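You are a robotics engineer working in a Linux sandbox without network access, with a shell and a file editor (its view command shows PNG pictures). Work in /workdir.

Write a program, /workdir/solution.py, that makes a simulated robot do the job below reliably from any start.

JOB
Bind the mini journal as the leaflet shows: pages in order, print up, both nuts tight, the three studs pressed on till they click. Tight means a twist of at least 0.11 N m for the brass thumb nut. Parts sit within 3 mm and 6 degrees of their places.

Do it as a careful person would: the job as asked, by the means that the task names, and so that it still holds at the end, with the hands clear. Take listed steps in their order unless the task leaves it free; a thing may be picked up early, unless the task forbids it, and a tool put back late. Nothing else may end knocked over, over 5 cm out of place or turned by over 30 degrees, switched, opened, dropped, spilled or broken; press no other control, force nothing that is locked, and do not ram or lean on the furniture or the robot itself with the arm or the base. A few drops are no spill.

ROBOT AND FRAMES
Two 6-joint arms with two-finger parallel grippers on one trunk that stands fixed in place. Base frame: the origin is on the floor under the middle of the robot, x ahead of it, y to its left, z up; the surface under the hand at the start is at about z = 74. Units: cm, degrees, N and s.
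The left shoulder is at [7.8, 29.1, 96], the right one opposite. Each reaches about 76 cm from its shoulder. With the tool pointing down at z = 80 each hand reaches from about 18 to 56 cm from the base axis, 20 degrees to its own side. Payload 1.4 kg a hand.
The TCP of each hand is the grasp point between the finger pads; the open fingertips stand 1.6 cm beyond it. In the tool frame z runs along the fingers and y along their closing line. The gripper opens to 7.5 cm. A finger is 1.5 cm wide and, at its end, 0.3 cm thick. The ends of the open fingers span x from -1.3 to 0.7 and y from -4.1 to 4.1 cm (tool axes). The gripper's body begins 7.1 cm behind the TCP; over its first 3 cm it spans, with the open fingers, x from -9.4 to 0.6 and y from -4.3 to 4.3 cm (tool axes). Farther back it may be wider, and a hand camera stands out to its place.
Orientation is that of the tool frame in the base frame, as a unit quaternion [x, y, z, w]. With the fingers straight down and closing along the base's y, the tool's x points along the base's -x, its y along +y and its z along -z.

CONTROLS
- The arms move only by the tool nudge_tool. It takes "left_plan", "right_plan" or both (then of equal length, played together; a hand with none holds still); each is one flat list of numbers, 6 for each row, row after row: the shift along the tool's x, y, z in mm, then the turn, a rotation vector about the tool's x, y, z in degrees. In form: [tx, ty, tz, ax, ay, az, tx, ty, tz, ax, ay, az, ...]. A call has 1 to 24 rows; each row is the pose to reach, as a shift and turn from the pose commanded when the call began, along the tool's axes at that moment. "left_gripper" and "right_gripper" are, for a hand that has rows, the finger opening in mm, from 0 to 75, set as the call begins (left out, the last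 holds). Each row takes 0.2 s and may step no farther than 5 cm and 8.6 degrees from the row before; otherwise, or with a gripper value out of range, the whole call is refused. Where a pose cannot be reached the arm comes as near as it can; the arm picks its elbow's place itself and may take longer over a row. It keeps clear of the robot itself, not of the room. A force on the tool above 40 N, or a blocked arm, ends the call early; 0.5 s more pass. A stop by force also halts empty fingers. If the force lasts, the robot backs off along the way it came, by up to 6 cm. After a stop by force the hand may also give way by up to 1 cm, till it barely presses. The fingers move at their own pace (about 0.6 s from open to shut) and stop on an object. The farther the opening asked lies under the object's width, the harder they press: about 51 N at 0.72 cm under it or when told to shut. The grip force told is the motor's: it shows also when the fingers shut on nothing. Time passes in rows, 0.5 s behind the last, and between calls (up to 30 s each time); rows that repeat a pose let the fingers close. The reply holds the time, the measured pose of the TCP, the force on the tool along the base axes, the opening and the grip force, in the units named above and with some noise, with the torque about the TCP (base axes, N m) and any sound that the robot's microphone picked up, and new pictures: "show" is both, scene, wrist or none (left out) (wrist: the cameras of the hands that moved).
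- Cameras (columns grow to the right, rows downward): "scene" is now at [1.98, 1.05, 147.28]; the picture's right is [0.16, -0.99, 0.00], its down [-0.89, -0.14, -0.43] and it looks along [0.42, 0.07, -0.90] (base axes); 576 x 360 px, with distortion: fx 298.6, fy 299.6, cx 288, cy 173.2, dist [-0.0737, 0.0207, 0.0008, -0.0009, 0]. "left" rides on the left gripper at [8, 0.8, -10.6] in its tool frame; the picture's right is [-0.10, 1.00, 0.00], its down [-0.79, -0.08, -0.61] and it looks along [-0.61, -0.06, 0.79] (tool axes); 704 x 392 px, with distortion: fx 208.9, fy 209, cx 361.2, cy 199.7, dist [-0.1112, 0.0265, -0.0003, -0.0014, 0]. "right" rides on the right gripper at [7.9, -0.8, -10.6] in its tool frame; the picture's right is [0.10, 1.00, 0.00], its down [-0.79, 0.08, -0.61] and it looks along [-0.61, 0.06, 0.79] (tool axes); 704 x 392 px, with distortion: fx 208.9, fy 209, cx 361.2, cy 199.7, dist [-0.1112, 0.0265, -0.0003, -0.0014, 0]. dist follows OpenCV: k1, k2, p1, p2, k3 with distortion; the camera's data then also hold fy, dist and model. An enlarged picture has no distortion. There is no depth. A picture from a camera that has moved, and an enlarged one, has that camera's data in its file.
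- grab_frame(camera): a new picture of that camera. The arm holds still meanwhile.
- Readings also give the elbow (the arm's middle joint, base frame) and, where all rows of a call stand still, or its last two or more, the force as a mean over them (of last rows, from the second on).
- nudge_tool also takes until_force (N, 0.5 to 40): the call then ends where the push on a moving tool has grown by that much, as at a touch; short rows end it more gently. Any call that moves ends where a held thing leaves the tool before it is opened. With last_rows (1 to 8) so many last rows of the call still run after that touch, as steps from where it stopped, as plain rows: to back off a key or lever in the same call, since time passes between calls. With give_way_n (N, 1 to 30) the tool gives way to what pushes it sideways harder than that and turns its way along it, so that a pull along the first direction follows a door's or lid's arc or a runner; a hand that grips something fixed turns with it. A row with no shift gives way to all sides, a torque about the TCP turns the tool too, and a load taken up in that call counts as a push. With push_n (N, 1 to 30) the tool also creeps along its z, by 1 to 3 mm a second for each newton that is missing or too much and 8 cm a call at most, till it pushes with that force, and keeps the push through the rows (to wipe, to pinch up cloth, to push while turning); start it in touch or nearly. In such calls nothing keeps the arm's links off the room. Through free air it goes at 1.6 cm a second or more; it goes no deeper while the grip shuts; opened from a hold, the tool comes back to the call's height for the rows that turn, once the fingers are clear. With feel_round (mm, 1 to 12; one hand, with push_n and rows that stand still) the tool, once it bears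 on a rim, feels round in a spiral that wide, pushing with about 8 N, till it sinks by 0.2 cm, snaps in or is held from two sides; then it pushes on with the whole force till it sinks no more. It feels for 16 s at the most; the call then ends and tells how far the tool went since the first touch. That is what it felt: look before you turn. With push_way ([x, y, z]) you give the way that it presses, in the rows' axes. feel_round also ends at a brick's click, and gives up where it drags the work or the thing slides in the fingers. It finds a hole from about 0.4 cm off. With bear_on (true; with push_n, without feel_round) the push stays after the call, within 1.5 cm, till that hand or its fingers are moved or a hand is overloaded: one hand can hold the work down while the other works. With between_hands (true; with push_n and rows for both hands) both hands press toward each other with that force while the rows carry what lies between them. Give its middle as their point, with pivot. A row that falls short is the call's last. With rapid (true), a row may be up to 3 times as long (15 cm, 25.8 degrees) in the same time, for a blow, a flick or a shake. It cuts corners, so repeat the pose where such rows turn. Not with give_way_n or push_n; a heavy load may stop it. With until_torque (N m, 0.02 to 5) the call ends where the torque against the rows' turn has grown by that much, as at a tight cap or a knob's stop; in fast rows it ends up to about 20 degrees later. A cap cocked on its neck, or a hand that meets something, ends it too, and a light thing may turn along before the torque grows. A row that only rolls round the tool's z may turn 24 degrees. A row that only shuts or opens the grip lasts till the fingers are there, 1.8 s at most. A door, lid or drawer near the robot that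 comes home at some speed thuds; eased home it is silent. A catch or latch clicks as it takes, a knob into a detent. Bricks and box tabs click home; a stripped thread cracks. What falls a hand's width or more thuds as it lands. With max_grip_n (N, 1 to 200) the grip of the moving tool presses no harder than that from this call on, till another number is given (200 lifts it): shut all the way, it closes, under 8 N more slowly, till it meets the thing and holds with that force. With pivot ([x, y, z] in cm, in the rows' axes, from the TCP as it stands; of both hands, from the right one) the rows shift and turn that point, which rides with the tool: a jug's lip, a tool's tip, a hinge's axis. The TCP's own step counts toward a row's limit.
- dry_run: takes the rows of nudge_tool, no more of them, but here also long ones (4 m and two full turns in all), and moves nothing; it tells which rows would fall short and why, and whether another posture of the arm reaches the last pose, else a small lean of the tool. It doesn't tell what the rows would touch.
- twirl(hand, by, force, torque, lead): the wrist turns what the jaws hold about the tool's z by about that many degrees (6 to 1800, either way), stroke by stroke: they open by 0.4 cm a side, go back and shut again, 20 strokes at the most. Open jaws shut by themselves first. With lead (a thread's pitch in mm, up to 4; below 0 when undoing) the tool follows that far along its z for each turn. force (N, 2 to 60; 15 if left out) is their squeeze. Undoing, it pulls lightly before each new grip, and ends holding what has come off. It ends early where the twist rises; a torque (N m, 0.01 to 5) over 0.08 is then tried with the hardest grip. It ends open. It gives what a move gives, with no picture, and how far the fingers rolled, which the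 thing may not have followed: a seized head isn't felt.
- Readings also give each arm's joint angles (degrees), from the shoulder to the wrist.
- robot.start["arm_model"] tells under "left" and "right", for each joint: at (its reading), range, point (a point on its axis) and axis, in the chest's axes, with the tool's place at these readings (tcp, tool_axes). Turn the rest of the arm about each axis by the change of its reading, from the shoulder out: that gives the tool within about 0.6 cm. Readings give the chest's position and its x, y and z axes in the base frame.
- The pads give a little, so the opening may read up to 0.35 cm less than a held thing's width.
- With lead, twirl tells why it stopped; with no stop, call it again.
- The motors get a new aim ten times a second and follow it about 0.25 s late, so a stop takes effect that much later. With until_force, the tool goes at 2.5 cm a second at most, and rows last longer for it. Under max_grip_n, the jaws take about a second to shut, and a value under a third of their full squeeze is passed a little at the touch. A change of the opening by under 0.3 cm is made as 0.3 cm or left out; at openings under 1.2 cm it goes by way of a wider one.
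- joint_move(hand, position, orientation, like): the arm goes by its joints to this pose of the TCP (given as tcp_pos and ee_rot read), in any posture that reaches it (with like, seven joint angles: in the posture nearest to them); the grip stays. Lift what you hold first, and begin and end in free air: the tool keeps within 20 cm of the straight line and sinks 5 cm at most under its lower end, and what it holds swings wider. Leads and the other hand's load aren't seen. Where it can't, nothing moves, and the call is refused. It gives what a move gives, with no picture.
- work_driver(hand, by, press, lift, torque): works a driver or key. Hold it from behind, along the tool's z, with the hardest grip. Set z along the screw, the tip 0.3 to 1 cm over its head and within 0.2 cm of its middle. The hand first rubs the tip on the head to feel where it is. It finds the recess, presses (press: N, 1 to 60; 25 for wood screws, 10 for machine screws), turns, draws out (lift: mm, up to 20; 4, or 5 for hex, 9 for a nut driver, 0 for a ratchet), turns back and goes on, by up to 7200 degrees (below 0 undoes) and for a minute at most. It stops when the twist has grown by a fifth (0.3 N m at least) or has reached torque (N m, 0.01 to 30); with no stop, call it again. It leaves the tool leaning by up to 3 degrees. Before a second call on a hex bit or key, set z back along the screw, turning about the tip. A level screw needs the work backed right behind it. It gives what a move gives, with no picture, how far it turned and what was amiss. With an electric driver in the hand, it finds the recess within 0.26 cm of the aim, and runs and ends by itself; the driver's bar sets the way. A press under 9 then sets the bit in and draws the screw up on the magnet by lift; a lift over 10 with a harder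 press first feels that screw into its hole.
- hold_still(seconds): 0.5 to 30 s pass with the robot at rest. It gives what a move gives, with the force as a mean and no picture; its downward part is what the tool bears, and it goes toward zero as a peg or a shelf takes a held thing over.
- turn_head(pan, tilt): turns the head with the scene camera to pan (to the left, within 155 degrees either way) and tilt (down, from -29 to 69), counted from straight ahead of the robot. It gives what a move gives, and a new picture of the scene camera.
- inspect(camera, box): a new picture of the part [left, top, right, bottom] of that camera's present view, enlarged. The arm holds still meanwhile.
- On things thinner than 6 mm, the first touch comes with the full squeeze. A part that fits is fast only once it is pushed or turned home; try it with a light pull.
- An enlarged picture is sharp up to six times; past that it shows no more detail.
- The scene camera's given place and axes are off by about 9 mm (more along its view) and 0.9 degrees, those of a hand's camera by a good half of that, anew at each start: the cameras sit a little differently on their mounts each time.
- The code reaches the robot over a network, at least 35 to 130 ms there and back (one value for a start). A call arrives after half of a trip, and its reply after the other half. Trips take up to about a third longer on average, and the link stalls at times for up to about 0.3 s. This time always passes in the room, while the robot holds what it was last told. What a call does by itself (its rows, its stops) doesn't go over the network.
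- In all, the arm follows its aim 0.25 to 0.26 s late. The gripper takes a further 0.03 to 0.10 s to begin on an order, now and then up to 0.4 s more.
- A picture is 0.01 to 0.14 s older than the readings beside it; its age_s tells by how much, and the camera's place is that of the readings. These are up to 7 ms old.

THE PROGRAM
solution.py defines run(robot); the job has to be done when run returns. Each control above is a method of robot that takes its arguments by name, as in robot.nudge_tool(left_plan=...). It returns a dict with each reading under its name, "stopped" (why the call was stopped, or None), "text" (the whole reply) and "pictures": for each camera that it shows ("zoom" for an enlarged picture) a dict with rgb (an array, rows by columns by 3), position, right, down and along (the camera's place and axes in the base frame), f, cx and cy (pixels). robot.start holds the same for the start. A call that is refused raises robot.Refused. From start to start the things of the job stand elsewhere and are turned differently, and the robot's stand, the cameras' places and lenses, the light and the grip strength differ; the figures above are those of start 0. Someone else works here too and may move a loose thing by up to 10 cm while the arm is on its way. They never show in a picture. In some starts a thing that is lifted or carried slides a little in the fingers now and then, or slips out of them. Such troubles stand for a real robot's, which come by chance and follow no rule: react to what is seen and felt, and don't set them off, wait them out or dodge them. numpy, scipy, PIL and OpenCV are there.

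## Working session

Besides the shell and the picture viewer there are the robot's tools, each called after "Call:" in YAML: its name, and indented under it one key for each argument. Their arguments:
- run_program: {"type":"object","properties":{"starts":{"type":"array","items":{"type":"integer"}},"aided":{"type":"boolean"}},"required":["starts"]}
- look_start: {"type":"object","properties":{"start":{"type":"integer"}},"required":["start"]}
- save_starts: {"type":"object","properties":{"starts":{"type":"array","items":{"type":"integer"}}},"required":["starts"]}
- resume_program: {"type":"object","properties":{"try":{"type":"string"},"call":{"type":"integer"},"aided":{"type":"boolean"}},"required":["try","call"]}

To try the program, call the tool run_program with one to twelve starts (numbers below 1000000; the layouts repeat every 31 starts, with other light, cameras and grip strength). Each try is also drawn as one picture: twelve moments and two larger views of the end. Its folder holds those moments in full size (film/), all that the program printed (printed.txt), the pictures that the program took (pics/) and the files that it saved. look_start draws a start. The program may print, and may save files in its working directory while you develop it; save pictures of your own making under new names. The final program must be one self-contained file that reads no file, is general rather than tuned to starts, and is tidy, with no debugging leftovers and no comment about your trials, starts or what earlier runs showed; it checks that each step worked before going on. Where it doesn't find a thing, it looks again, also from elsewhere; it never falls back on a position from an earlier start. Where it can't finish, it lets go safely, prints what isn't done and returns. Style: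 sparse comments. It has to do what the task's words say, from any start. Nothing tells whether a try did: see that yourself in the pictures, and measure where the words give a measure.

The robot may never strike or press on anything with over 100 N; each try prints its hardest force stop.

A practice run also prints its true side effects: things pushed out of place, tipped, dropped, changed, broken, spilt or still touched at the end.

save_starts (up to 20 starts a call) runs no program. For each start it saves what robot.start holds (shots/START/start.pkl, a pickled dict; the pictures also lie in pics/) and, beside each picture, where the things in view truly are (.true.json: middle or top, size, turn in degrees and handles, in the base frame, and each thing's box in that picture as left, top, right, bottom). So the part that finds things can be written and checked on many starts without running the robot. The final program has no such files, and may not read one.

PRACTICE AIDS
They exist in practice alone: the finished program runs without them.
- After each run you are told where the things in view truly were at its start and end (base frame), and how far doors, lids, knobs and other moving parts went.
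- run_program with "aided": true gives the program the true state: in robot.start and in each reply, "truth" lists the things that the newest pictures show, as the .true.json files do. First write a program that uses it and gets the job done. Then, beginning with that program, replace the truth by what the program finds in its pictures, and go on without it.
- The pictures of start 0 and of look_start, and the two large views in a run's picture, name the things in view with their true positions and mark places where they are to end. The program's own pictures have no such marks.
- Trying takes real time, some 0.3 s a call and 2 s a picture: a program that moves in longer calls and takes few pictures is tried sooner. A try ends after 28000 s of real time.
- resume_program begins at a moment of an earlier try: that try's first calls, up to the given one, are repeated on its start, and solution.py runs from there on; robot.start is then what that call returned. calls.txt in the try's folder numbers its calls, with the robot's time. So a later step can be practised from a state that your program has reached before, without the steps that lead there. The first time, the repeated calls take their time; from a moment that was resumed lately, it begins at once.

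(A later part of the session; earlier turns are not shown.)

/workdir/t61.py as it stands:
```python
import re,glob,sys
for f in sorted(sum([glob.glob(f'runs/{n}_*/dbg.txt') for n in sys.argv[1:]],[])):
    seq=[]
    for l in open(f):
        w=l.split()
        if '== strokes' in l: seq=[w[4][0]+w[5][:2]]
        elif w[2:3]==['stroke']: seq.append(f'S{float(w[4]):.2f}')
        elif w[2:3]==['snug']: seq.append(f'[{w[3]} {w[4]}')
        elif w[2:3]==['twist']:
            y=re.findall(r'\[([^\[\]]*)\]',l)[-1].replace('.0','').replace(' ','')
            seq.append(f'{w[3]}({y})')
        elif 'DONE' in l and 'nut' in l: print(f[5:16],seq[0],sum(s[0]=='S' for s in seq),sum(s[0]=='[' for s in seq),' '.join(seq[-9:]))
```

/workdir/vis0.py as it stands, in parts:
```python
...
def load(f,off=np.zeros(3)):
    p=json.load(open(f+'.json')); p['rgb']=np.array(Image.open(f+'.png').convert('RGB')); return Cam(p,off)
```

View /workdir/pics/m.png

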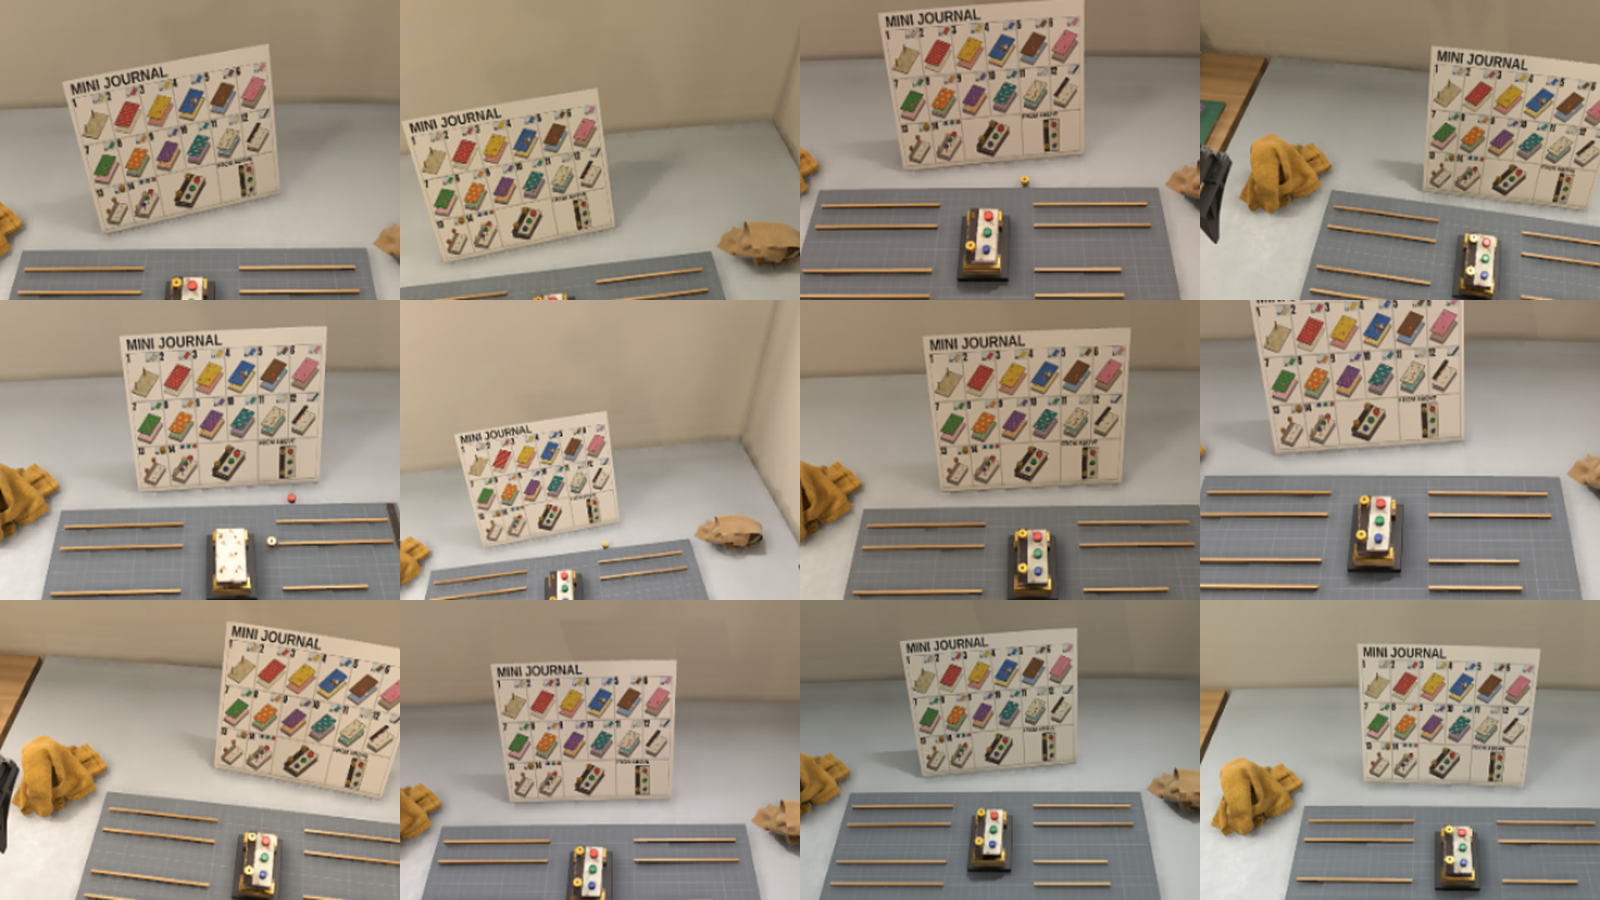

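Call:
run_program:
  starts: [125,147,151,136,133,127,129,142]
  aided: true

```text
start 125: the program ran to its end; ended at 1507 s after 870 calls; force stops 0; side effects: none; picture: runs/046_start125/film.png
truly, at the start (base frame, cm): red page middle [35.0, 31.5, 75.8], turned -90.0 degrees; yellow page middle [50.0, -5.4, 75.8], turned -90.0 degrees; blue page middle [50.0, 40.5, 75.8], turned -90.0 degrees; brown page middle [35.0, -14.4, 75.8], turned -90.0 degrees; pink page middle [50.0, 22.5, 75.8], turned -90.0 degrees; green page middle [35.0, 40.6, 75.8], turned -90.0 degrees; orange page middle [35.0, -5.5, 75.8], turned -90.0 degrees; purple page middle [50.0, 31.6, 75.8], turned -90.0 degrees; teal page middle [35.0, 22.5, 75.8], turned -90.0 degrees; rose-printed cover middle [50.0, -14.5, 76.0], turned -90.0 degrees; dark spine strip middle [50.0, -23.0, 75.8], turned -90.0 degrees; red cover stud middle [31.5, 1.6, 75.3], turned -139.0 degrees; blue cover stud middle [26.6, -17.6, 74.4], turned 2.0 degrees; brass thumb nut middle [48.4, 0.4, 75.6], turned 74.0 degrees; brass thumb nut middle [56.7, 7.8, 75.6], turned 33.0 degrees; journal back board middle [42.5, 8.5, 79.5], turned -90.0 degrees
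truly, at the end (base frame, cm): red page middle [42.5, 8.5, 78.2], turned -91.0 degrees; yellow page middle [42.4, 8.6, 78.4], turned -91.0 degrees; blue page middle [42.5, 8.5, 78.5], turned -91.0 degrees; brown page middle [42.5, 8.6, 78.8], turned -91.0 degrees; pink page middle [42.4, 8.5, 79.0], turned -91.0 degrees; green page middle [42.5, 8.6, 79.1], turned -91.0 degrees; orange page middle [42.4, 8.6, 79.3], turned -91.0 degrees; purple page middle [42.4, 8.6, 79.5], turned -91.0 degrees; teal page middle [42.5, 8.5, 79.6], turned -91.0 degrees; rose-printed cover middle [42.4, 8.5, 80.0], turned -91.0 degrees; dark spine strip middle [42.5, 10.4, 80.0], turned -91.0 degrees; red cover stud middle [46.0, 7.4, 80.4], turned 174.0 degrees; green cover stud middle [42.4, 7.5, 80.4], turned 115.0 degrees; blue cover stud middle [38.8, 7.6, 80.4], turned 134.0 degrees; brass thumb nut middle [46.1, 10.3, 80.8], turned 178.0 degrees; brass thumb nut middle [38.9, 10.4, 80.8], turned -32.0 degrees
The journal is bound.

start 147: the program ran to its end; ended at 1269 s after 755 calls; force stops 0; side effects: none; picture: runs/046_start147/film.png
truly, at the start (base frame, cm): red page middle [40.0, 21.5, 75.8], turned -90.0 degrees; yellow page middle [55.0, -15.4, 75.8], turned -90.0 degrees; blue page middle [55.0, 30.5, 75.8], turned -90.0 degrees; brown page middle [40.0, -24.5, 75.8], turned -90.0 degrees; pink page middle [55.0, 12.5, 75.8], turned -90.0 degrees; green page middle [40.0, 30.6, 75.8], turned -90.0 degrees; orange page middle [40.0, -15.5, 75.8], turned -90.0 degrees; purple page middle [55.0, 21.6, 75.8], turned -90.0 degrees; teal page middle [40.0, 12.5, 75.8], turned -90.0 degrees; rose-printed cover middle [55.0, -24.5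, 76.0], turned -90.0 degrees; dark spine strip middle [55.0, -33.0, 75.8], turned -90.0 degrees; red cover stud middle [58.7, -8.7, 75.3], turned -69.0 degrees; green cover stud middle [51.9, -9.0, 75.3], turned 155.0 degrees; blue cover stud middle [32.0, -37.9, 74.7], turned -75.0 degrees; brass thumb nut middle [37.7, 1.4, 75.6], turned 153.0 degrees; brass thumb nut middle [41.9, -9.0, 75.6], turned 95.0 degrees
truly, at the end (base frame, cm): red page middle [47.7, -1.5, 78.2], turned -90.0 degrees; yellow page middle [47.6, -1.5, 78.4], turned -90.0 degrees; blue page middle [47.6, -1.5, 78.5], turned -90.0 degrees; brown page middle [47.7, -1.5, 78.8], turned -90.0 degrees; pink page middle [47.7, -1.5, 79.0], turned -90.0 degrees; green page middle [47.7, -1.4, 79.1], turned -90.0 degrees; orange page middle [47.7, -1.5, 79.3], turned -90.0 degrees; teal page middle [47.7, -1.5, 79.6], turned -90.0 degrees; rose-printed cover middle [47.6, -1.6, 80.0], turned -90.0 degrees; dark spine strip middle [47.7, 0.3, 80.0], turned -90.0 degrees; red cover stud middle [51.2, -2.6, 80.4], turned -43.0 degrees; green cover stud middle [47.6, -2.6, 80.4], turned -174.0 degrees; blue cover stud middle [44.0, -2.6, 80.4], turned 151.0 degrees; brass thumb nut middle [44.0, 0.4, 80.8], turned 139.0 degrees; brass thumb nut middle [51.2, 0.3, 80.8], turned 27.0 degrees
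The journal is bound.

start 151: the program ran to its end; ended at 1498 s after 871 calls; force stops 0; side effects: none; picture: runs/046_start151/film.png
truly, at the start (base frame, cm): red page middle [30.0, 26.5, 75.8], turned -90.0 degrees; yellow page middle [45.0, -10.4, 75.8], turned -90.0 degrees; blue page middle [45.0, 35.5, 75.8], turned -90.0 degrees; brown page middle [30.0, -19.5, 75.8], turned -90.0 degrees; pink page middle [45.0, 17.5, 75.8], turned -90.0 degrees; green page middle [30.0, 35.6, 75.8], turned -90.0 degrees; orange page middle [30.0, -10.5, 75.8], turned -90.0 degrees; purple page middle [45.0, 26.6, 75.8], turned -90.0 degrees; teal page middle [30.0, 17.5, 75.8], turned -90.0 degrees; rose-printed cover middle [45.0, -19.5, 76.0], turned -90.0 degrees; dark spine strip middle [45.0, -28.0, 75.8], turned -90.0 degrees; red cover stud middle [33.8, -4.8, 75.3], turned 86.0 degrees; green cover stud middle [21.3, -15.1, 74.4], turned -42.0 degrees; blue cover stud middle [21.4, -29.2, 74.4], turned -66.0 degrees; brass thumb nut middle [54.5, -16.7, 74.7], turned 175.0 degrees; brass thumb nut middle [53.5, -6.0, 74.8], turned 99.0 degrees
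truly, at the end (base frame, cm): red page middle [37.6, 3.5, 78.2], turned -91.0 degrees; yellow page middle [37.6, 3.7, 78.4], turned -90.0 degrees; blue page middle [37.5, 3.6, 78.5], turned -90.0 degrees; brown page middle [37.6, 3.6, 78.8], turned -91.0 degrees; pink page middle [37.6, 3.6, 79.0], turned -90.0 degrees; green page middle [37.6, 3.7, 79.1], turned -90.0 degrees; orange page middle [37.6, 3.6, 79.3], turned -90.0 degrees; purple page middle [37.6, 3.6, 79.5], turned -90.0 degrees; teal page middle [37.6, 3.5, 79.6], turned -90.0 degrees; rose-printed cover middle [37.6, 3.5, 80.0], turned -90.0 degrees; dark spine strip middle [37.6, 5.4, 80.0], turned -90.0 degrees; red cover stud middle [41.2, 2.5, 80.4], turned 118.0 degrees; green cover stud middle [37.6, 2.5, 80.4], turned 90.0 degrees; blue cover stud middle [21.4, -29.2, 74.4], turned -66.0 degrees; brass thumb nut middle [41.2, 5.5, 80.8], turned 138.0 degrees; brass thumb nut middle [34.0, 5.5, 80.8], turned -165.0 degrees
Not done: blue stud (the blue stud is out of reach).

start 136: the program ran to its end; ended at 1325 s after 810 calls; force stops 0; side effects: none; picture: runs/046_start136/film.png
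truly, at the start (base frame, cm): red page middle [40.0, 16.5, 75.8], turned -90.0 degrees; yellow page middle [55.0, -20.4, 75.8], turned -90.0 degrees; blue page middle [55.0, 25.5, 75.8], turned -90.0 degrees; brown page middle [40.0, -29.5, 75.8], turned -90.0 degrees; pink page middle [55.0, 7.5, 75.8], turned -90.0 degrees; green page middle [40.0, 25.6, 75.8], turned -90.0 degrees; orange page middle [40.0, -20.5, 75.8], turned -90.0 degrees; purple page middle [55.0, 16.6, 75.8], turned -90.0 degrees; teal page middle [40.0, 7.5, 75.8], turned -90.0 degrees; rose-printed cover middle [55.0, -29.5, 76.0], turned -90.0 degrees; dark spine strip middle [55.0, -38.0, 75.8], turned -90.0 degrees; red cover stud middle [48.4, -14.0, 75.3], turned -167.0 degrees; green cover stud middle [31.2, -20.3, 74.4], turned -126.0 degrees; blue cover stud middle [45.2, -37.3, 75.3], turned -105.0 degrees; brass thumb nut middle [33.7, -14.4, 75.6], turned 60.0 degrees; journal back board middle [47.5, -6.5, 79.5], turned -90.0 degrees
truly, at the end (base frame, cm): red page middle [47.6, -6.6, 78.2], turned -90.0 degrees; yellow page middle [47.4, -6.5, 78.4], turned -90.0 degrees; blue page middle [47.5, -6.5, 78.5], turned -90.0 degrees; brown page middle [47.5, -6.4, 78.8], turned -90.0 degrees; pink page middle [47.5, -6.5, 79.0], turned -90.0 degrees; green page middle [47.5, -6.4, 79.1], turned -91.0 degrees; orange page middle [47.5, -6.5, 79.3], turned -91.0 degrees; teal page middle [47.5, -6.5, 79.6], turned -91.0 degrees; rose-printed cover middle [47.4, -6.6, 80.0], turned -90.0 degrees; dark spine strip middle [47.5, -4.7, 80.0], turned -90.0 degrees; red cover stud middle [51.0, -7.6, 80.4], turned -110.0 degrees; green cover stud middle [47.4, -7.6, 80.4],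 turned -27.0 degrees; blue cover stud middle [43.8, -7.5, 80.4], turned -18.0 degrees; brass thumb nut middle [43.9, -4.6, 80.8], turned -98.0 degrees; brass thumb nut middle [51.1, -4.6, 80.8], turned -9.0 degrees
The journal is bound.

start 133: the program ran to its end; ended at 1216 s after 753 calls; force stops 0; side effects: none; picture: runs/046_start133/film.png
truly, at the start (base frame, cm): red page middle [40.0, 26.5, 75.8], turned -90.0 degrees; yellow page middle [55.0, -10.4, 75.8], turned -90.0 degrees; blue page middle [55.0, 35.5, 75.8], turned -90.0 degrees; brown page middle [40.0, -19.5, 75.8], turned -90.0 degrees; pink page middle [55.0, 17.5, 75.8], turned -90.0 degrees; green page middle [40.0, 35.6, 75.8], turned -90.0 degrees; orange page middle [40.0, -10.5, 75.8], turned -90.0 degrees; purple page middle [55.0, 26.6, 75.8], turned -90.0 degrees; teal page middle [40.0, 17.5, 75.8], turned -90.0 degrees; rose-printed cover middle [55.0, -19.5, 76.0], turned -90.0 degrees; dark spine strip middle [55.0, -28.0, 75.8], turned -90.0 degrees; red cover stud middle [31.3, -3.8, 74.4], turned 83.0 degrees; green cover stud middle [38.8, -4.7, 75.3], turned 90.0 degrees; blue cover stud middle [35.4, -24.6, 75.3], turned 69.0 degrees; brass thumb nut middle [61.2, -2.8, 75.6], turned 177.0 degrees; brass thumb nut middle [35.8, 9.9, 75.6], turned -162.0 degrees
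truly, at the end (base frame, cm): red page middle [47.5, 3.4, 78.2], turned -91.0 degrees; blue page middle [47.4, 3.4, 78.5], turned -91.0 degrees; brown page middle [47.4, 3.5, 78.8], turned -91.0 degrees; pink page middle [47.4, 3.5, 79.0], turned -90.0 degrees; green page middle [47.5, 3.6, 79.1], turned -90.0 degrees; orange page middle [47.4, 3.5, 79.3], turned -90.0 degrees; teal page middle [47.4, 3.4, 79.6], turned -90.0 degrees; rose-printed cover middle [47.4, 3.4, 80.0], turned -90.0 degrees; dark spine strip middle [47.5, 5.3, 80.0], turned -90.0 degrees; red cover stud middle [51.0, 2.4, 80.4], turned -153.0 degrees; green cover stud middle [47.4, 2.4, 80.4], turned 68.0 degrees; blue cover stud middle [43.8, 2.4, 80.4], turned 111.0 degrees; brass thumb nut middle [51.1, 5.3, 80.8], turned 120.0 degrees; brass thumb nut middle [43.9, 5.4, 80.8], turned 109.0 degrees
The journal is bound.

start 127: the program ran to its end; ended at 1116 s after 668 calls; force stops 0; side effects: none; picture: runs/046_start127/film.png
truly, at the start (base frame, cm): red page middle [30.0, 16.5, 75.8], turned -90.0 degrees; yellow page middle [45.0, -20.4, 75.8], turned -90.0 degrees; blue page middle [45.0, 25.5, 75.8], turned -90.0 degrees; brown page middle [30.0, -29.4, 75.8], turned -90.0 degrees; pink page middle [45.0, 7.5, 75.8], turned -90.0 degrees; green page middle [30.0, 25.6, 75.8], turned -90.0 degrees; orange page middle [30.0, -20.5, 75.8], turned -90.0 degrees; purple page middle [45.0, 16.6, 75.8], turned -90.0 degrees; teal page middle [30.0, 7.5, 75.8], turned -90.0 degrees; rose-printed cover middle [45.0, -29.5, 76.0], turned -90.0 degrees; dark spine strip middle [45.0, -38.0, 75.8], turned -90.0 degrees; red cover stud middle [20.8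, -14.5, 74.4], turned -171.0 degrees; green cover stud middle [54.3, -18.9, 74.4], turned 7.0 degrees; blue cover stud middle [41.1, -41.1, 75.3], turned 18.0 degrees; brass thumb nut middle [24.9, 0.5, 75.6], turned -95.0 degrees; brass thumb nut middle [54.9, -30.2, 74.7], turned 90.0 degrees
truly, at the end (base frame, cm): red page middle [37.6, -6.6, 78.2], turned -91.0 degrees; yellow page middle [37.6, -6.5, 78.4], turned -91.0 degrees; blue page middle [37.5, -6.5, 78.5], turned -91.0 degrees; brown page middle [37.6, -6.5, 78.8], turned -91.0 degrees; pink page middle [37.6, -6.5, 79.0], turned -91.0 degrees; green page middle [37.5, -6.4, 79.1], turned -91.0 degrees; orange page middle [37.6, -6.5, 79.3], turned -91.0 degrees; purple page middle [37.6, -6.4, 79.5], turned -91.0 degrees; teal page middle [37.6, -6.5, 79.6], turned -91.0 degrees; rose-printed cover middle [37.6, -6.5, 80.0], turned -91.0 degrees; dark spine strip middle [37.6, -4.6, 80.0], turned -91.0 degrees; red cover stud middle [41.2, -7.6, 80.4], turned -38.0 degrees; green cover stud middle [37.6, -7.5, 80.4], turned 31.0 degrees; blue cover stud middle [34.0, -7.5, 80.4], turned 85.0 degrees; brass thumb nut middle [34.0, -4.6, 80.8], turned -161.0 degrees; brass thumb nut middle [41.2, -4.6, 80.8], turned -172.0 degrees
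The journal is bound.

start 129: the program ran to its end; ended at 1494 s after 820 calls; force stops 0; side effects: none; picture: runs/046_start129/film.png
truly, at the start (base frame, cm): red page middle [30.0, 26.5, 75.8], turned -90.0 degrees; yellow page middle [45.0, -10.4, 75.8], turned -90.0 degrees; blue page middle [45.0, 35.5, 75.8], turned -90.0 degrees; brown page middle [30.0, -19.5, 75.8], turned -90.0 degrees; pink page middle [45.0, 17.5, 75.8], turned -90.0 degrees; green page middle [30.0, 35.6, 75.8], turned -90.0 degrees; orange page middle [30.0, -10.5, 75.8], turned -90.0 degrees; purple page middle [45.0, 26.6, 75.8], turned -90.0 degrees; teal page middle [30.0, 17.5, 75.8], turned -90.0 degrees; rose-printed cover middle [45.0, -19.5, 76.0], turned -90.0 degrees; dark spine strip middle [45.0, -28.0, 75.8], turned -90.0 degrees; red cover stud middle [48.3, 9.4, 75.3], turned -171.0 degrees; green cover stud middle [24.9, 2.1, 75.3], turned 47.0 degrees; blue cover stud middle [20.2, -29.4, 74.4], turned -115.0 degrees; brass thumb nut middle [51.7, 1.6, 75.6], turned -168.0 degrees; brass thumb nut middle [21.4, -5.5, 74.7], turned 110.0 degrees
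truly, at the end (base frame, cm): red page middle [37.4, 3.5, 78.2], turned -91.0 degrees; yellow page middle [37.5, 3.6, 78.4], turned -91.0 degrees; blue page middle [37.5, 3.5, 78.5], turned -91.0 degrees; brown page middle [37.5, 3.6, 78.8], turned -91.0 degrees; pink page middle [37.5, 3.5, 79.0], turned -91.0 degrees; green page middle [37.5, 3.6, 79.1], turned -91.0 degrees; orange page middle [37.6, 3.5, 79.3], turned -91.0 degrees; purple page middle [37.5, 3.6, 79.5], turned -91.0 degrees; teal page middle [37.5, 3.5, 79.6], turned -91.0 degrees; rose-printed cover middle [37.5, 3.5, 80.0], turned -91.0 degrees; dark spine strip middle [37.6, 5.4, 80.0], turned -91.0 degrees; red cover stud middle [41.1, 2.4, 80.4], turned 59.0 degrees; green cover stud middle [37.5, 2.5, 80.4], turned 65.0 degrees; blue cover stud middle [20.2, -29.4, 74.4], turned -115.0 degrees; brass thumb nut middle [41.1, 5.4, 80.8], turned -8.0 degrees; brass thumb nut middle [33.9, 5.5, 80.8], turned -173.0 degrees
Not done: blue stud (the blue stud is out of reach).

start 142: the program ran to its end; ended at 1085 s after 620 calls; force stops 0; side effects: none; picture: runs/046_start142/film.png
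truly, at the start (base frame, cm): red page middle [30.0, 31.5, 75.8], turned -90.0 degrees; yellow page middle [45.0, -5.4, 75.8], turned -90.0 degrees; blue page middle [45.0, 40.5, 75.8], turned -90.0 degrees; brown page middle [30.0, -14.4, 75.8], turned -90.0 degrees; pink page middle [45.0, 22.5, 75.8], turned -90.0 degrees; green page middle [30.0, 40.6, 75.8], turned -90.0 degrees; orange page middle [30.0, -5.5, 75.8], turned -90.0 degrees; purple page middle [45.0, 31.6, 75.8], turned -90.0 degrees; teal page middle [30.0, 22.5, 75.8], turned -90.0 degrees; rose-printed cover middle [45.0, -14.5, 76.0], turned -90.0 degrees; dark spine strip middle [45.0, -23.0, 75.8], turned -90.0 degrees; red cover stud middle [24.6, 1.7, 75.3], turned -66.0 degrees; green cover stud middle [21.2, -6.0, 74.4], turned 103.0 degrees; blue cover stud middle [33.9, -28.1, 75.3], turned 159.0 degrees; brass thumb nut middle [54.5, 6.3, 74.7], turned -106.0 degrees; brass thumb nut middle [43.3, -0.2, 75.6], turned -71.0 degrees
truly, at the end (base frame, cm): red page middle [37.5, 8.5, 78.2], turned -90.0 degrees; yellow page middle [37.6, 8.6, 78.4], turned -91.0 degrees; blue page middle [37.5, 8.6, 78.5], turned -91.0 degrees; brown page middle [37.6, 8.6, 78.8], turned -91.0 degrees; pink page middle [37.5, 8.5, 79.0], turned -90.0 degrees; green page middle [37.6, 8.6, 79.1], turned -90.0 degrees; orange page middle [37.5, 8.6, 79.3], turned -90.0 degrees; purple page middle [37.6, 8.6, 79.5], turned -90.0 degrees; teal page middle [37.5, 8.5, 79.6], turned -91.0 degrees; rose-printed cover middle [37.6, 8.5, 80.0], turned -91.0 degrees; dark spine strip middle [37.6, 10.4, 80.0], turned -91.0 degrees; red cover stud middle [41.1, 7.5, 80.4], turned -56.0 degrees; green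 cover stud middle [37.5, 7.5, 80.4], turned 42.0 degrees; blue cover stud middle [33.9, 7.6, 80.4], turned -97.0 degrees; brass thumb nut middle [34.0, 10.4, 80.8], turned -166.0 degrees; brass thumb nut middle [41.2, 10.4, 80.8], turned -61.0 degrees
The journal is bound.
```

```bash
cd /workdir; for s in 125 147 151 136 133 127 129 142; do echo "--- $s"; grep -E "TROUBLE|REFUSED|no way|no lane|found|came along|calibrate|sweep|spot" runs/046_start$s/dbg.txt | cut -c1-170 | head -14; done; python3 t61.py 046; python3 t36.py 27 5
```

```text
--- 125
[8 13]    spot orange page 0.83 [ -7.5  -14.    75.86]
[8 13]    spot cover 0.69 [  7.5  -23.    75.94]
[8 13]    spot green stud 0.72 [16.04 -6.21 74.45]
[680 1189] TROUBLE the fingers can't get at the green stud
[705 1232] TROUBLE the fingers can't get at the green stud
[767 1366] TROUBLE the green stud isn't where it was expected
[775 1376]    spot green stud 0.95 [ -3.11 -40.15  74.45]
--- 147
[8 9]    spot green stud 0.64 [ 4.4  -7.47 75.35]
--- 151
[621 1055] TROUBLE the blue stud is out of reach
[629 1062]    spot blue stud 0.3 [-15.98 -32.79  74.45]
[631 1070]    sweep 13 -5 0.02 [20.76 -1.36 74.45]
[634 1080]    sweep 13 5 0.04 [20.72 -3.01 74.45]
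[636 1083]    sweep 0 0 0.0 [ -7.85 -16.24  75.35]
[638 1086]    sweep -12 0 0.02 [-3.11  3.37 75.35]
[642 1096]    sweep 5 -24 0.0 [ 8.86 -4.04 75.35]
[645 1104]    sweep 5 24 0.0 [-5.31 15.6  75.35]
[646 1109] TROUBLE the blue stud is out of reach
[654 1115]    spot blue stud 0.12 [-16.16 -31.68  74.45]
[656 1124]    sweep 13 -5 0.02 [20.77 -1.2  74.45]
[659 1134]    sweep 13 5 0.04 [20.72 -3.02 74.45]
[661 1136]    sweep 0 0 0.0 [ -4.98 -18.05  75.35]
[663 1140]    sweep -12 0 0.01 [-3.11  3.36 75.35]
--- 136
[8 8]    spot far nut 0.79 [-13.59  -8.03  75.6 ]
[8 8]    spot red stud 0.77 [ 0.95 -7.48 75.35]
--- 133
[8 10]    spot green stud 0.72 [-8.68 -8.21 75.35]
[244 363] TROUBLE the right hand was stopped: stopped in row 10 (right hand): the held thing left the tool; the commanded pose is now the measured one
[252 373]    found [ -3.36 -15.96  75.77] [-0.29  6.69  0.99] [1.77, 1.77, 1.77, 1.77] 0.97 [([44.1, -12.5, 75.9], -89.0, 7)]
[714 1168] TROUBLE the left hand was stopped: out of reach
--- 127
--- 129
[468 814] TROUBLE the post isn't where it was expected
[604 1095] TROUBLE the blue stud is out of reach
[612 1102]    spot blue stud 0.29 [-17.34 -32.96  74.45]
[614 1111]    sweep 13 -5 0.01 [ 5.99 -1.24 75.35]
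[617 1120]    sweep 13 5 0.0 [ 19.26 -19.61  74.45]
[619 1123]    sweep 0 0 0.0 [  2.55 -15.34  75.35]
[621 1126]    sweep -12 0 0.0 [-4.32  0.05 75.35]
[625 1137]    sweep 5 -24 0.1 [ 6.9   0.19 75.35]
[628 1145]    sweep 5 24 0.0 [-1.85 20.43 75.35]
[629 1150] TROUBLE the blue stud is out of reach
[637 1157]    spot blue stud 0.09 [-17.37 -32.92  74.45]
[639 1166]    sweep 13 -5 0.02 [ 5.54 -1.24 75.35]
[642 1175]    sweep 13 5 0.0 [ 18.01 -17.73  74.45]
[644 1178]    sweep 0 0 0.0 [  8.89 -13.23  75.35]
--- 142
046_start12 l14 15 1 S0.05 S-0.01 S0.05 S-0.00 [10 -0.07 0.08(74,-3) 0.21(74,-18) 0.19(74,-32) S0.19
046_start12 l14 15 1 S0.04 S0.03 S-0.00 S0.01 [7 -0.06 0.11(-154,-32) 0.19(-168,-32) 0.34(178,-32) S0.34
046_start12 l14 15 1 S0.00 S0.06 S0.02 S0.03 [10 -0.0 0.1(-141,90) 0.17(-146,90) 0.23(-161,90) S0.23
046_start12 r14 15 1 S0.06 S0.02 S0.04 S0.02 [9 -0.05 0.11(-161,-143) 0.17(-161,-158) 0.3(-161,-172) S0.30
046_start12 l14 15 1 S0.00 S-0.00 S-0.01 [9 -0.04 0.1(-168,-136) 0.16(-168,-146) 0.22(-168,-160) 0.3(-168,-174) S0.30
046_start12 l14 16 1 [8 -0.08 0.16(34,-174) 0.21(20,-174) 0.15(18,-174) 0.21(5,-174) S0.21 0.15(5,-174) 0.37(-8,-174) S0.37
046_start13 l14 15 1 S0.00 S0.01 S0.05 S0.02 [10 -0.09 0.14(177,137) 0.14(177,122) 0.27(177,108) S0.27
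046_start13 l20 24 1 S0.03 [7 -0.01 0.11(149,108) 0.04(142,108) 0.13(133,108) 0.23(125,108) S0.23 0.24(119,108) S0.24
046_start13 r14 15 1 S0.01 S-0.00 S0.03 S0.03 [10 -0.07 0.06(-69,60) 0.12(-84,60) 0.31(-98,60) S0.31
046_start13 r20 22 1 S-0.04 S0.02 S0.00 [2 -0.02 0.15(-98,18) S0.15 0.12(-98,5) 0.31(-98,-9) S0.31
046_start14 l14 15 1 S0.02 S0.01 S0.03 [9 -0.04 0.12(-135,-71) 0.13(-140,-71) 0.19(-153,-71) 0.26(-167,-71) S0.26
046_start14 l14 15 1 S0.05 S0.05 S0.03 [8 -0.04 0.16(-167,-18) 0.14(-167,-33) 0.26(-167,-47) 0.26(-167,-62) S0.26
046_start14 l14 15 1 S0.03 S-0.04 [10 -0.05 0.1(-177,95) 0.19(169,95) 0.14(165,95) 0.25(152,95) 0.27(138,95) S0.27
046_start14 l32 26 1 S0.03 [7 -0.04 0.15(138,75) 0.24(138,61) 0.15(138,46) 0.14(138,38) S0.14 0.41(138,26) S0.41
046_start15 l14 15 1 S0.06 S-0.00 S0.02 [10 -0.07 0.09(175,-133) 0.12(175,-138) 0.18(175,-152) 0.26(175,-166) S0.26
046_start15 l14 15 1 S-0.02 S0.03 S0.05 S-0.01 [9 -0.04 0.11(165,-166) 0.24(151,-166) 0.24(137,-166) S0.24
layout 27 [37.5  3.5]
  near n [ 17.  -20.2] t0: r l0 y115 b62 c1.7 w1.8+1.6 low-0.25 -> seat c0.2 y102 x1.3 strokes l l14 150.0
  far nu [16.  -9.5] t90: r l20 y-27 b60 c0.5 w1.8+1.6 low-0.50 -> l20 [-10.  -8.] t90 | r l-35 y60 b78 c1.2 w1.8+1.6 low-0.50 -> l51 [-11.  -1.] t4 | l l0 y311 b107 c0.8 w1.8+1.6 low-0.25 -> seat c0.0 y-35 x1.3 strokes l l14 150.0
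  blue s [-16.1 -32.7] t0: r l-25 y-3 b129 c3.0 w1.5+1.6 low0.00 -> l-25 [-10.  -3.] t0 | l l0 y344 b97 c1.3 w1.5+1.6 low-0.25 -> seat c0.0 y-45 x1.3
  green  [-16.2 -18.6] t0: r l-15 y-44 b129 c1.5 w1.7+1.6 low-0.25 -> l-15 [-10.  -3.] t0 | l l0 y354 b95 c1.2 w1.7+1.6 low-0.25 -> seat c0.0 y-41 x1.3
  red st [-3.7 -8.3] t0: l l0 y331 b66 c1.3 w1.9+1.6 low-0.25 -> seat c0.2 y-68 x1.3
  59s
layout 5 [37.5  3.5]
  near n [14.2 -1.9] t0: l l0 y242 b41 c2.1 w1.8+1.6 low-0.25 -> seat c0.0 y-41 x1.3 strokes l l14 150.0
  far nu [-16.1  -9. ] t0: r l-15 y-58 b113 c1.2 w1.8+1.6 low-0.25 -> l-15 [-10.  -3.] t0 | l l0 y344 b97 c0.6 w1.8+1.6 low-0.25 -> seat c0.0 y-35 x1.3 strokes l l14 150.0
  blue s [-17.3 -32.9] t0: r l-25 y-2 b132 c1.2 w1.5+1.6 low-0.25 -> l-25 [-10.  -6.] t0 | l l0 y357 b85 c1.2 w1.5+1.6 low-0.25 -> seat c0.0 y-45 x1.3
  green  [-12.6  -1.4] t0: l l0 y356 b104 c1.2 w1.7+1.6 low-0.25 -> seat c0.0 y-41 x1.3
  red st [10.8  5.9] t0: l l0 y296 b61 c1.5 w1.9+1.6 low-0.25 -> seat c0.2 y-68 x1.3
  53s
```

```bash
cd /workdir && awk -F'[][ ]' '$2>=655 && $2<=800' runs/046_start125/dbg.txt | cut -c1-200 | grep -v "   line" | head -60; echo; awk -F'[][ ]' '$2>=700 && $2<=730' runs/046_start133/dbg.txt | cut -c1-200 | grep -v "   line"; echo;  awk -F'[][ ]' '$2>=450 && $2<=490' runs/046_start129/dbg.txt | cut -c1-200 | grep -v "   line"
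```

```text
[656 1140]    sits [ 0.    0.01 -0.   -0.01  0.22 -0.  ] 0.85 119
[656 1140] DONE blue stud
[656 1140] CHECKPOINT 656
[659 1143]    lies [15.57 -6.2  74.84] tilt 79.67 1.27 [1.72, 1.7, 1.68] 0.9 False 29 [([58.0, 2.3, 74.8], -87.0, 83)]
[659 1143] == green stud 9.61 left lean 40 yaw 1.27 cost 2.39 then 30 1 [-12.53   4.38] 1.7 1.6 bank 0
[663 1154]    lies [15.47 -6.2  74.84] tilt 96.7 -179.7 [1.45, 1.42, 0.7] 0.91 False 19 [([58.0, 2.3, 74.8], -87.0, 83)]
[663 1154] == green stud 4.53 right lean 49 yaw 0.3 cost 2.39 then -35 0 [-10.83   0.58] 1.7 1.6 bank 0
[669 1174]    lies [15.44 -6.21 74.83] tilt 99.23 179.79 [1.22, 1.1, 1.09] 0.91 False 12 [([58.0, 2.3, 74.8], -87.0, 83)]
[672 1178]    between [-0.34  0.02 -0.16] 0.93 10
[680 1189]    settled [-0.24 -0.19 -0.35 -1.01  0.53  0.47] 73.5
[680 1189] TROUBLE the fingers can't get at the green stud
[686 1196]    lies [15.53 -6.2  74.85] tilt 83.33 1.25 [1.63, 1.62, 1.58] 0.97 False 39 [([58.0, 2.3, 74.8], -87.0, 83)]
[686 1196] == green stud 10.49 right lean 35 yaw 1.25 cost 3.13 then 30 1 [ -2.35 -35.81] 1.7 1.6 bank 0
[690 1206]    lies [15.5  -6.19 74.85] tilt 95.46 -179.27 [1.42, 1.42, 1.24] 0.94 False 20 [([58.0, 2.3, 74.8], -87.0, 83)]
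[690 1206] == green stud 5.95 right lean 49 yaw 0.73 cost 3.88 then -35 0 [-10.83   0.58] 1.7 1.6 bank 0
[694 1218]    lies [15.5  -6.2  74.83] tilt 99.24 179.89 [1.19, 1.07, 1.02] 0.88 False 12 [([58.0, 2.3, 74.8], -87.0, 83)]
[697 1222]    between [-0.38  0.02 -0.16] 0.93 11
[705 1232]    settled [-0.27 -0.2  -0.32 -0.83 -0.28 -0.4 ] 73.1
[705 1232] TROUBLE the fingers can't get at the green stud
[711 1240]    lies [15.51 -6.22 74.86] tilt 83.58 2.11 [1.58, 1.57, 1.51] 0.92 False 40 [([58.0, 2.3, 74.8], -87.0, 83)]
[711 1240] == green stud 11.49 left lean 40 yaw 2.11 cost 4.01 then 35 1 [-12.51   4.51] 1.7 1.6 bank 0
[717 1259]    lies [15.47 -6.2  74.84] tilt 95.17 -179.78 [1.42, 1.39, 1.35] 0.91 False 17 [([58.0, 2.3, 74.8], -87.0, 83)]
[717 1259] == green stud 7.29 right lean 35 yaw 0.22 cost 4.66 then -35 0 [-10.83   0.58] 1.7 1.6 bank 0
[723 1280]    lies [15.49 -6.2  74.84] tilt 95.63 -179.41 [1.36, 1.32, 1.32] 0.91 False 18 [([58.0, 2.3, 74.8], -87.0, 83)]
[726 1284]    between [0.01 0.   0.  ] 0.91 13
[726 1284]    settled [ 0.08  0.04  0.04  0.05 -0.05 -0.24] 46.2
[729 1286]    watch [15.21 -6.16 74.91] slip [-0.41  0.02 -0.03 -0.08 -0.12  0.19] 0.77 18
[733 1296]    watch [-9.42 -0.47 77.17] slip [ 0.01 -0.    0.    0.01  0.04  0.01] 0.48 49
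[735 1298]    set down [-9.49 -0.71 75.96] 25.64 [ 0.03  0.3   0.06  0.8  -0.26 -0.04]
[742 1315]    lies [-9.92 -0.42 75.35] tilt 179.98 -18.39 [2.08, 1.37, 0.89] 0.88 True 94 [([32.7, 8.0, 75.6], 45.0, 160)]
[742 1315] == green stud 9.59 right lean -35 yaw 150 cost 1.49 then 51 1 [ -2.54 -36.26] 1.7 1.6 bank 0
[748 1340]    still [-0.    0.02  0.  ] 1.0 54
[751 1342]    between [-0.  0.  0.] 1.0 38
[753 1345]    settled [ 0.   -0.04 -0.03  0.01  0.42 -0.17] 65.2
[756 1346]    watch [-9.88 -0.38 75.37] slip [-0.03  0.02  0.    0.13 -0.19 -0.02] 0.77 43
[760 1355]    watch [ -2.25 -30.8   77.08] slip [-0.    0.   -0.   -0.    0.    0.01] 0.77 22
[762 1359]    set down [ -2.12 -34.68  76.05] 93.7 [ 0.17 -0.17 -0.   -0.25 -0.44 -0.06]
[767 1366] TROUBLE the green stud isn't where it was expected
[775 1376]    spot green stud 0.95 [ -3.11 -40.15  74.45]
[778 1384]    lies [ -3.12 -40.12  74.45] tilt 0.01 101.49 [1.56, 0.77, 0.75] 0.8 True 61 [([39.4, -31.6, 74.4], -30.0, 0)]
[778 1384] == green stud 1.42 right lean 0 yaw 310 cost 1.42 then 0 0 [-12.6  -3.5] 1.7 1.6 bank 0
[782 1394]    still [ 0.    0.03 -0.  ] 0.87 23
[785 1396]    between [-0.01  0.02 -0.  ] 0.8 19
[786 1398]    settled [-0.   -0.03  0.01 -0.34 -0.25 -0.16] 111.0
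[789 1399]    watch [ -3.06 -40.07  74.49] slip [-0.01  0.01 -0.    0.51  0.26 -0.14] 0.75 19
[793 1406]    watch [-12.9   -3.84  76.52] slip [-0.    0.    0.   -0.   -0.02 -0.01] 0.72 21
[795 1409]    set down [-12.75  -3.8   75.41] 0.46 [ 0.13  0.01  0.07  0.2  -0.18 -0.16]
[800 1414]    lies [-12.76  -3.77  75.35] tilt 0.01 -61.48 [1.84, 1.03, 0.99] 0.75 True 64 [([29.7, 4.7, 75.3], 105.0, 0)]
[800 1414] == green stud -0.79 left lean 0 yaw 320 cost 1.21 then None 0 None 1.7 1.6 bank 0

[700 1148]    press 12 [0.5, 0.5, 11.7] [-0.24 -1.01 81.8 ] None None
[701 1150]    press 16 [-0.6, -0.1, 13.1] [-0.24 -0.92 81.58] snap None
[706 1154]    sits [-0.04  0.03 -0.02 -0.19  0.9   0.  ] 0.87 137
[706 1154] DONE green stud
[706 1154] CHECKPOINT 706
[709 1157]    lies [-16.22  -7.26  74.45] tilt 0.01 64.24 [2.11, 1.22, 1.05] 0.9 True 46 [([31.3, -3.8, 74.4], 83.0, 0)]
[709 1157] == red stud 0.4 left lean 20 yaw 0 cost 2.4 then None 0 None 1.9 1.6 bank 0
[713 1166]    still [ 0.01 -0.02  0.  ] 0.6 58
[714 1168] TROUBLE the left hand was stopped: out of reach
[718 1172] == red stud 0.52 left lean 15 yaw 190 cost 2.04 then None 0 None 1.9 1.6 bank 0
[723 1186]    still [-0.01  0.02  0.  ] 0.84 15
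[726 1188]    between [-0.   -0.01  0.  ] 0.93 11
[727 1190]    settled [-0.06 -0.01  0.03  0.36 -0.26 -0.28] 92.0
[730 1191]    watch [-16.23  -7.28  74.44] slip [ 0.03  0.05 -0.   -0.55  0.2   0.08] 0.51 10

[452 796]    between [ 0.   -0.01  0.  ] 0.77 21
[460 806]    settled [ 0.15 -0.1   0.22  0.5  -0.5  -0.44] 41.0
[463 807]    watch [14.16 -1.87 75.6 ] slip [ 0.03 -0.07 -0.    0.02  0.08 -0.04] 0.48 23
[467 814]    watch [ 3.45  1.93 82.95] slip [ 0.01  0.01  0.    0.02 -0.01  0.  ] 0.52 111
[468 814] TROUBLE the post isn't where it was expected
[474 822]    watch [ 1.88 17.55 76.59] slip [-0.   -0.   -0.    0.1   0.15  0.01] 0.58 59
[476 824]    set down [ 1.92 17.45 75.77] 1.53 [ 0.1   0.03 -0.03  0.05 -0.11  0.17]
[481 830]    lies [ 1.96 17.45 75.6 ] tilt 0.01 131.49 [2.64, 1.71, 1.32] 0.73 True 89 [([39.4, 20.9, 75.6], 87.0, 0), ([33.9, 5.4, 80.8], -174.0, 0)]
[481 830] == far nut -1.44 left lean 0 yaw 340 cost 0.56 then None 0 None 1.78 1.6 bank 0
[485 840]    still [-0.   -0.02  0.  ] 0.7 61
[488 842]    between [-0.01  0.    0.  ] 0.75 46
[488 842]    settled [-0.06  0.05 -0.06  0.36  0.2  -0.12] 100.4
```

```bash
cd /workdir && cat > t65.py <<'E'
import re,glob,sys,numpy as np
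np.set_printoptions(precision=2,suppress=True,linewidth=200)
vec=lambda l,i:np.array(re.findall(r'\[([^\[\]]*)\]',l)[i].split(),float)
for f in sorted(sum([glob.glob(f'runs/{n}_*/dbg.txt') for n in sys.argv[1:]],[])):
    pend=None; who=''
    for l in open(f):
        w=l.split()
        if w[2:3]==['=='] and 'yaw' in l: who=' '.join(w[3:5])+' '+' '.join(w[6:11])+' '+' '.join(w[13:16])
        elif w[2:3]==['==']: who=''
        elif w[2:4]==['set','down'] and who: pend=vec(l,1),l.split(']')[2].split()[0],w[0]
        elif w[2:3]==['lies'] and pend:
            p=vec(l,1)
            if float(pend[1])>8: print(f[5:17],pend[2],who,'| at',pend[0],'tilt',pend[1],'-> moved',(p-pend[0]),'tilt',w[w.index('tilt')+1],w[w.index('tilt')+2])
            pend=None
E
python3 t65.py 044 045 046; python3 - <<'E'
import json,glob
d=json.load(open('/workdir/shots/5/pics/000_scene.true.json')); print(str(d)[:300]); print([t['name'] for t in (d['things'] if isinstance(d,dict) else d)])
E
```

```text
044_start0/d [380 near nut right lean 51 yaw 88.74 then 0 1 | at [ -2.1  -27.14  76.01] tilt 90.01 -> moved [-0.11  0.06 -0.21] tilt 90.5 -161.36
044_start0/d [401 near nut right lean 0 yaw 18.64 then 0 1 | at [ -1.96 -31.76  75.89] tilt 90.57 -> moved [-0.01 -0.02 -0.09] tilt 88.28 103.17
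044_start0/d [423 near nut right lean -30 yaw 103.17 then 51 0 | at [-10.13  -3.69  75.75] tilt 8.98 -> moved [-0.07 -0.07 -0.15] tilt 0.01 -86.25
044_start0/d [860 red stud right lean -10 yaw 0.8 then 0 1 | at [ -1.94 -28.47  76.08] tilt 94.06 -> moved [ 0.02 -0.14 -0.23] tilt 88.89 104.76
044_start0/d [880 red stud right lean -30 yaw 104.76 then 51 0 | at [-10.06  -3.54  76.03] tilt 11.69 -> moved [ 0.05 -0.05 -0.68] tilt 0.02 -62.26
044_start10/ [318 near nut right lean 49 yaw 40 then -35 1 | at [ -1.9  -31.16  76.09] tilt 96.9 -> moved [ 0.28 -0.09 -0.3 ] tilt 88.67 98.05
044_start10/ [828 red stud right lean 45 yaw 40 then -35 1 | at [ -2.05 -31.24  76.01] tilt 96.68 -> moved [ 0.05 -0.43 -0.16] tilt 93.89 96.54
044_start10/ [881 red stud right lean 51 yaw 60 then -35 1 | at [ -2.04 -31.15  76.05] tilt 91.88 -> moved [ 0.08 -0.12 -0.2 ] tilt 89.85 102.11
044_start8/d [963 green stud left lean 51 yaw 350 then -35 1 | at [-12.54   7.12  75.96] tilt 90.25 -> moved [ 0.06 -0.18 -0.22] tilt 89.08 67.12
044_start8/d [985 green stud left lean -30 yaw 67.12 then 51 0 | at [-12.85   3.6   75.84] tilt 8.82 -> moved [-0.07  0.13 -0.49] tilt 0.01 64.19
045_start39/ [718 green stud left lean 51 yaw 350 then -35 1 | at [-12.6    7.31  75.93] tilt 90.21 -> moved [ 0.08 -0.23 -0.21] tilt 94.12 65.79
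045_start44/ [641 red stud right lean -10 yaw 0 then -10 0 | at [  2.73 -31.51  75.87] tilt 22.55 -> moved [ 0.11 -0.05 -0.52] tilt 0.01 138.97
045_start48/ [367 near nut right lean 45 yaw -2.34 then 45 1 | at [ -2.33 -35.74  75.88] tilt 89.48 -> moved [ 0.13  0.39 -0.08] tilt 79.48 67.78
045_start48/ [389 near nut right lean -30 yaw 67.78 then 49 0 | at [-12.83  -7.25  75.78] tilt 12.12 -> moved [ 0.01  0.08 -0.18] tilt 0.01 -53.88
045_start48/ [647 blue stud right lean 25 yaw 6.56 then 51 0 | at [-12.98  -7.64  75.59] tilt 18.33 -> moved [-0.1  -0.13 -0.24] tilt 0.01 -46.26
045_start61/ [840 blue stud right lean -35 yaw 280 then 51 1 | at [ -9.91 -35.01  76.15] tilt 94.11 -> moved [ 0.07 -0.27 -0.51] tilt 79.33 40.3
046_start125 [735 green stud right lean 35 yaw 0.22 then -35 0 | at [-9.49 -0.71 75.96] tilt 25.64 -> moved [-0.43  0.29 -0.61] tilt 179.98 -18.39
046_start125 [762 green stud right lean -35 yaw 150 then 51 1 | at [ -2.12 -34.68  76.05] tilt 93.7 -> moved [-1.   -5.44 -1.6 ] tilt 0.01 101.49
046_start147 [620 blue stud right lean 15 yaw 359.78 then -35 0 | at [ -7.   -34.36  75.88] tilt 34.82 -> moved [ 0.27  0.33 -0.53] tilt 0.01 97.83
046_start151 [354 near nut right lean 20 yaw 9.44 then 20 1 | at [ -2.25 -31.81  75.81] tilt 91.64 -> moved [ 0.    0.03 -0.02] tilt 90.15 64.21
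{'time_s': 0.0, 'things': [{'name': 'red page', 'centre': [30.0, 26.5, 75.8], 'size': [5.6, 11.0, 0.2], 'yaw': -90.0, 'tilt': 0, 'foot_top_z': [75.7, 75.9], 'box': [187, 170, 221, 213]}, {'name': 'yellow page', 'centre': [45.0, -10.4, 75.8], 'size': [5.4, 10.4, 0.2], 'yaw': -90.0, 'tilt': 0, 'foot_t
['red page', 'yellow page', 'blue page', 'brown page', 'pink page', 'green page', 'orange page', 'purple page', 'teal page', 'rose-printed cover', 'dark spine strip', 'red cover stud', 'green cover stud', 'blue cover stud', 'brass thumb nut', 'brass thumb nut']
```

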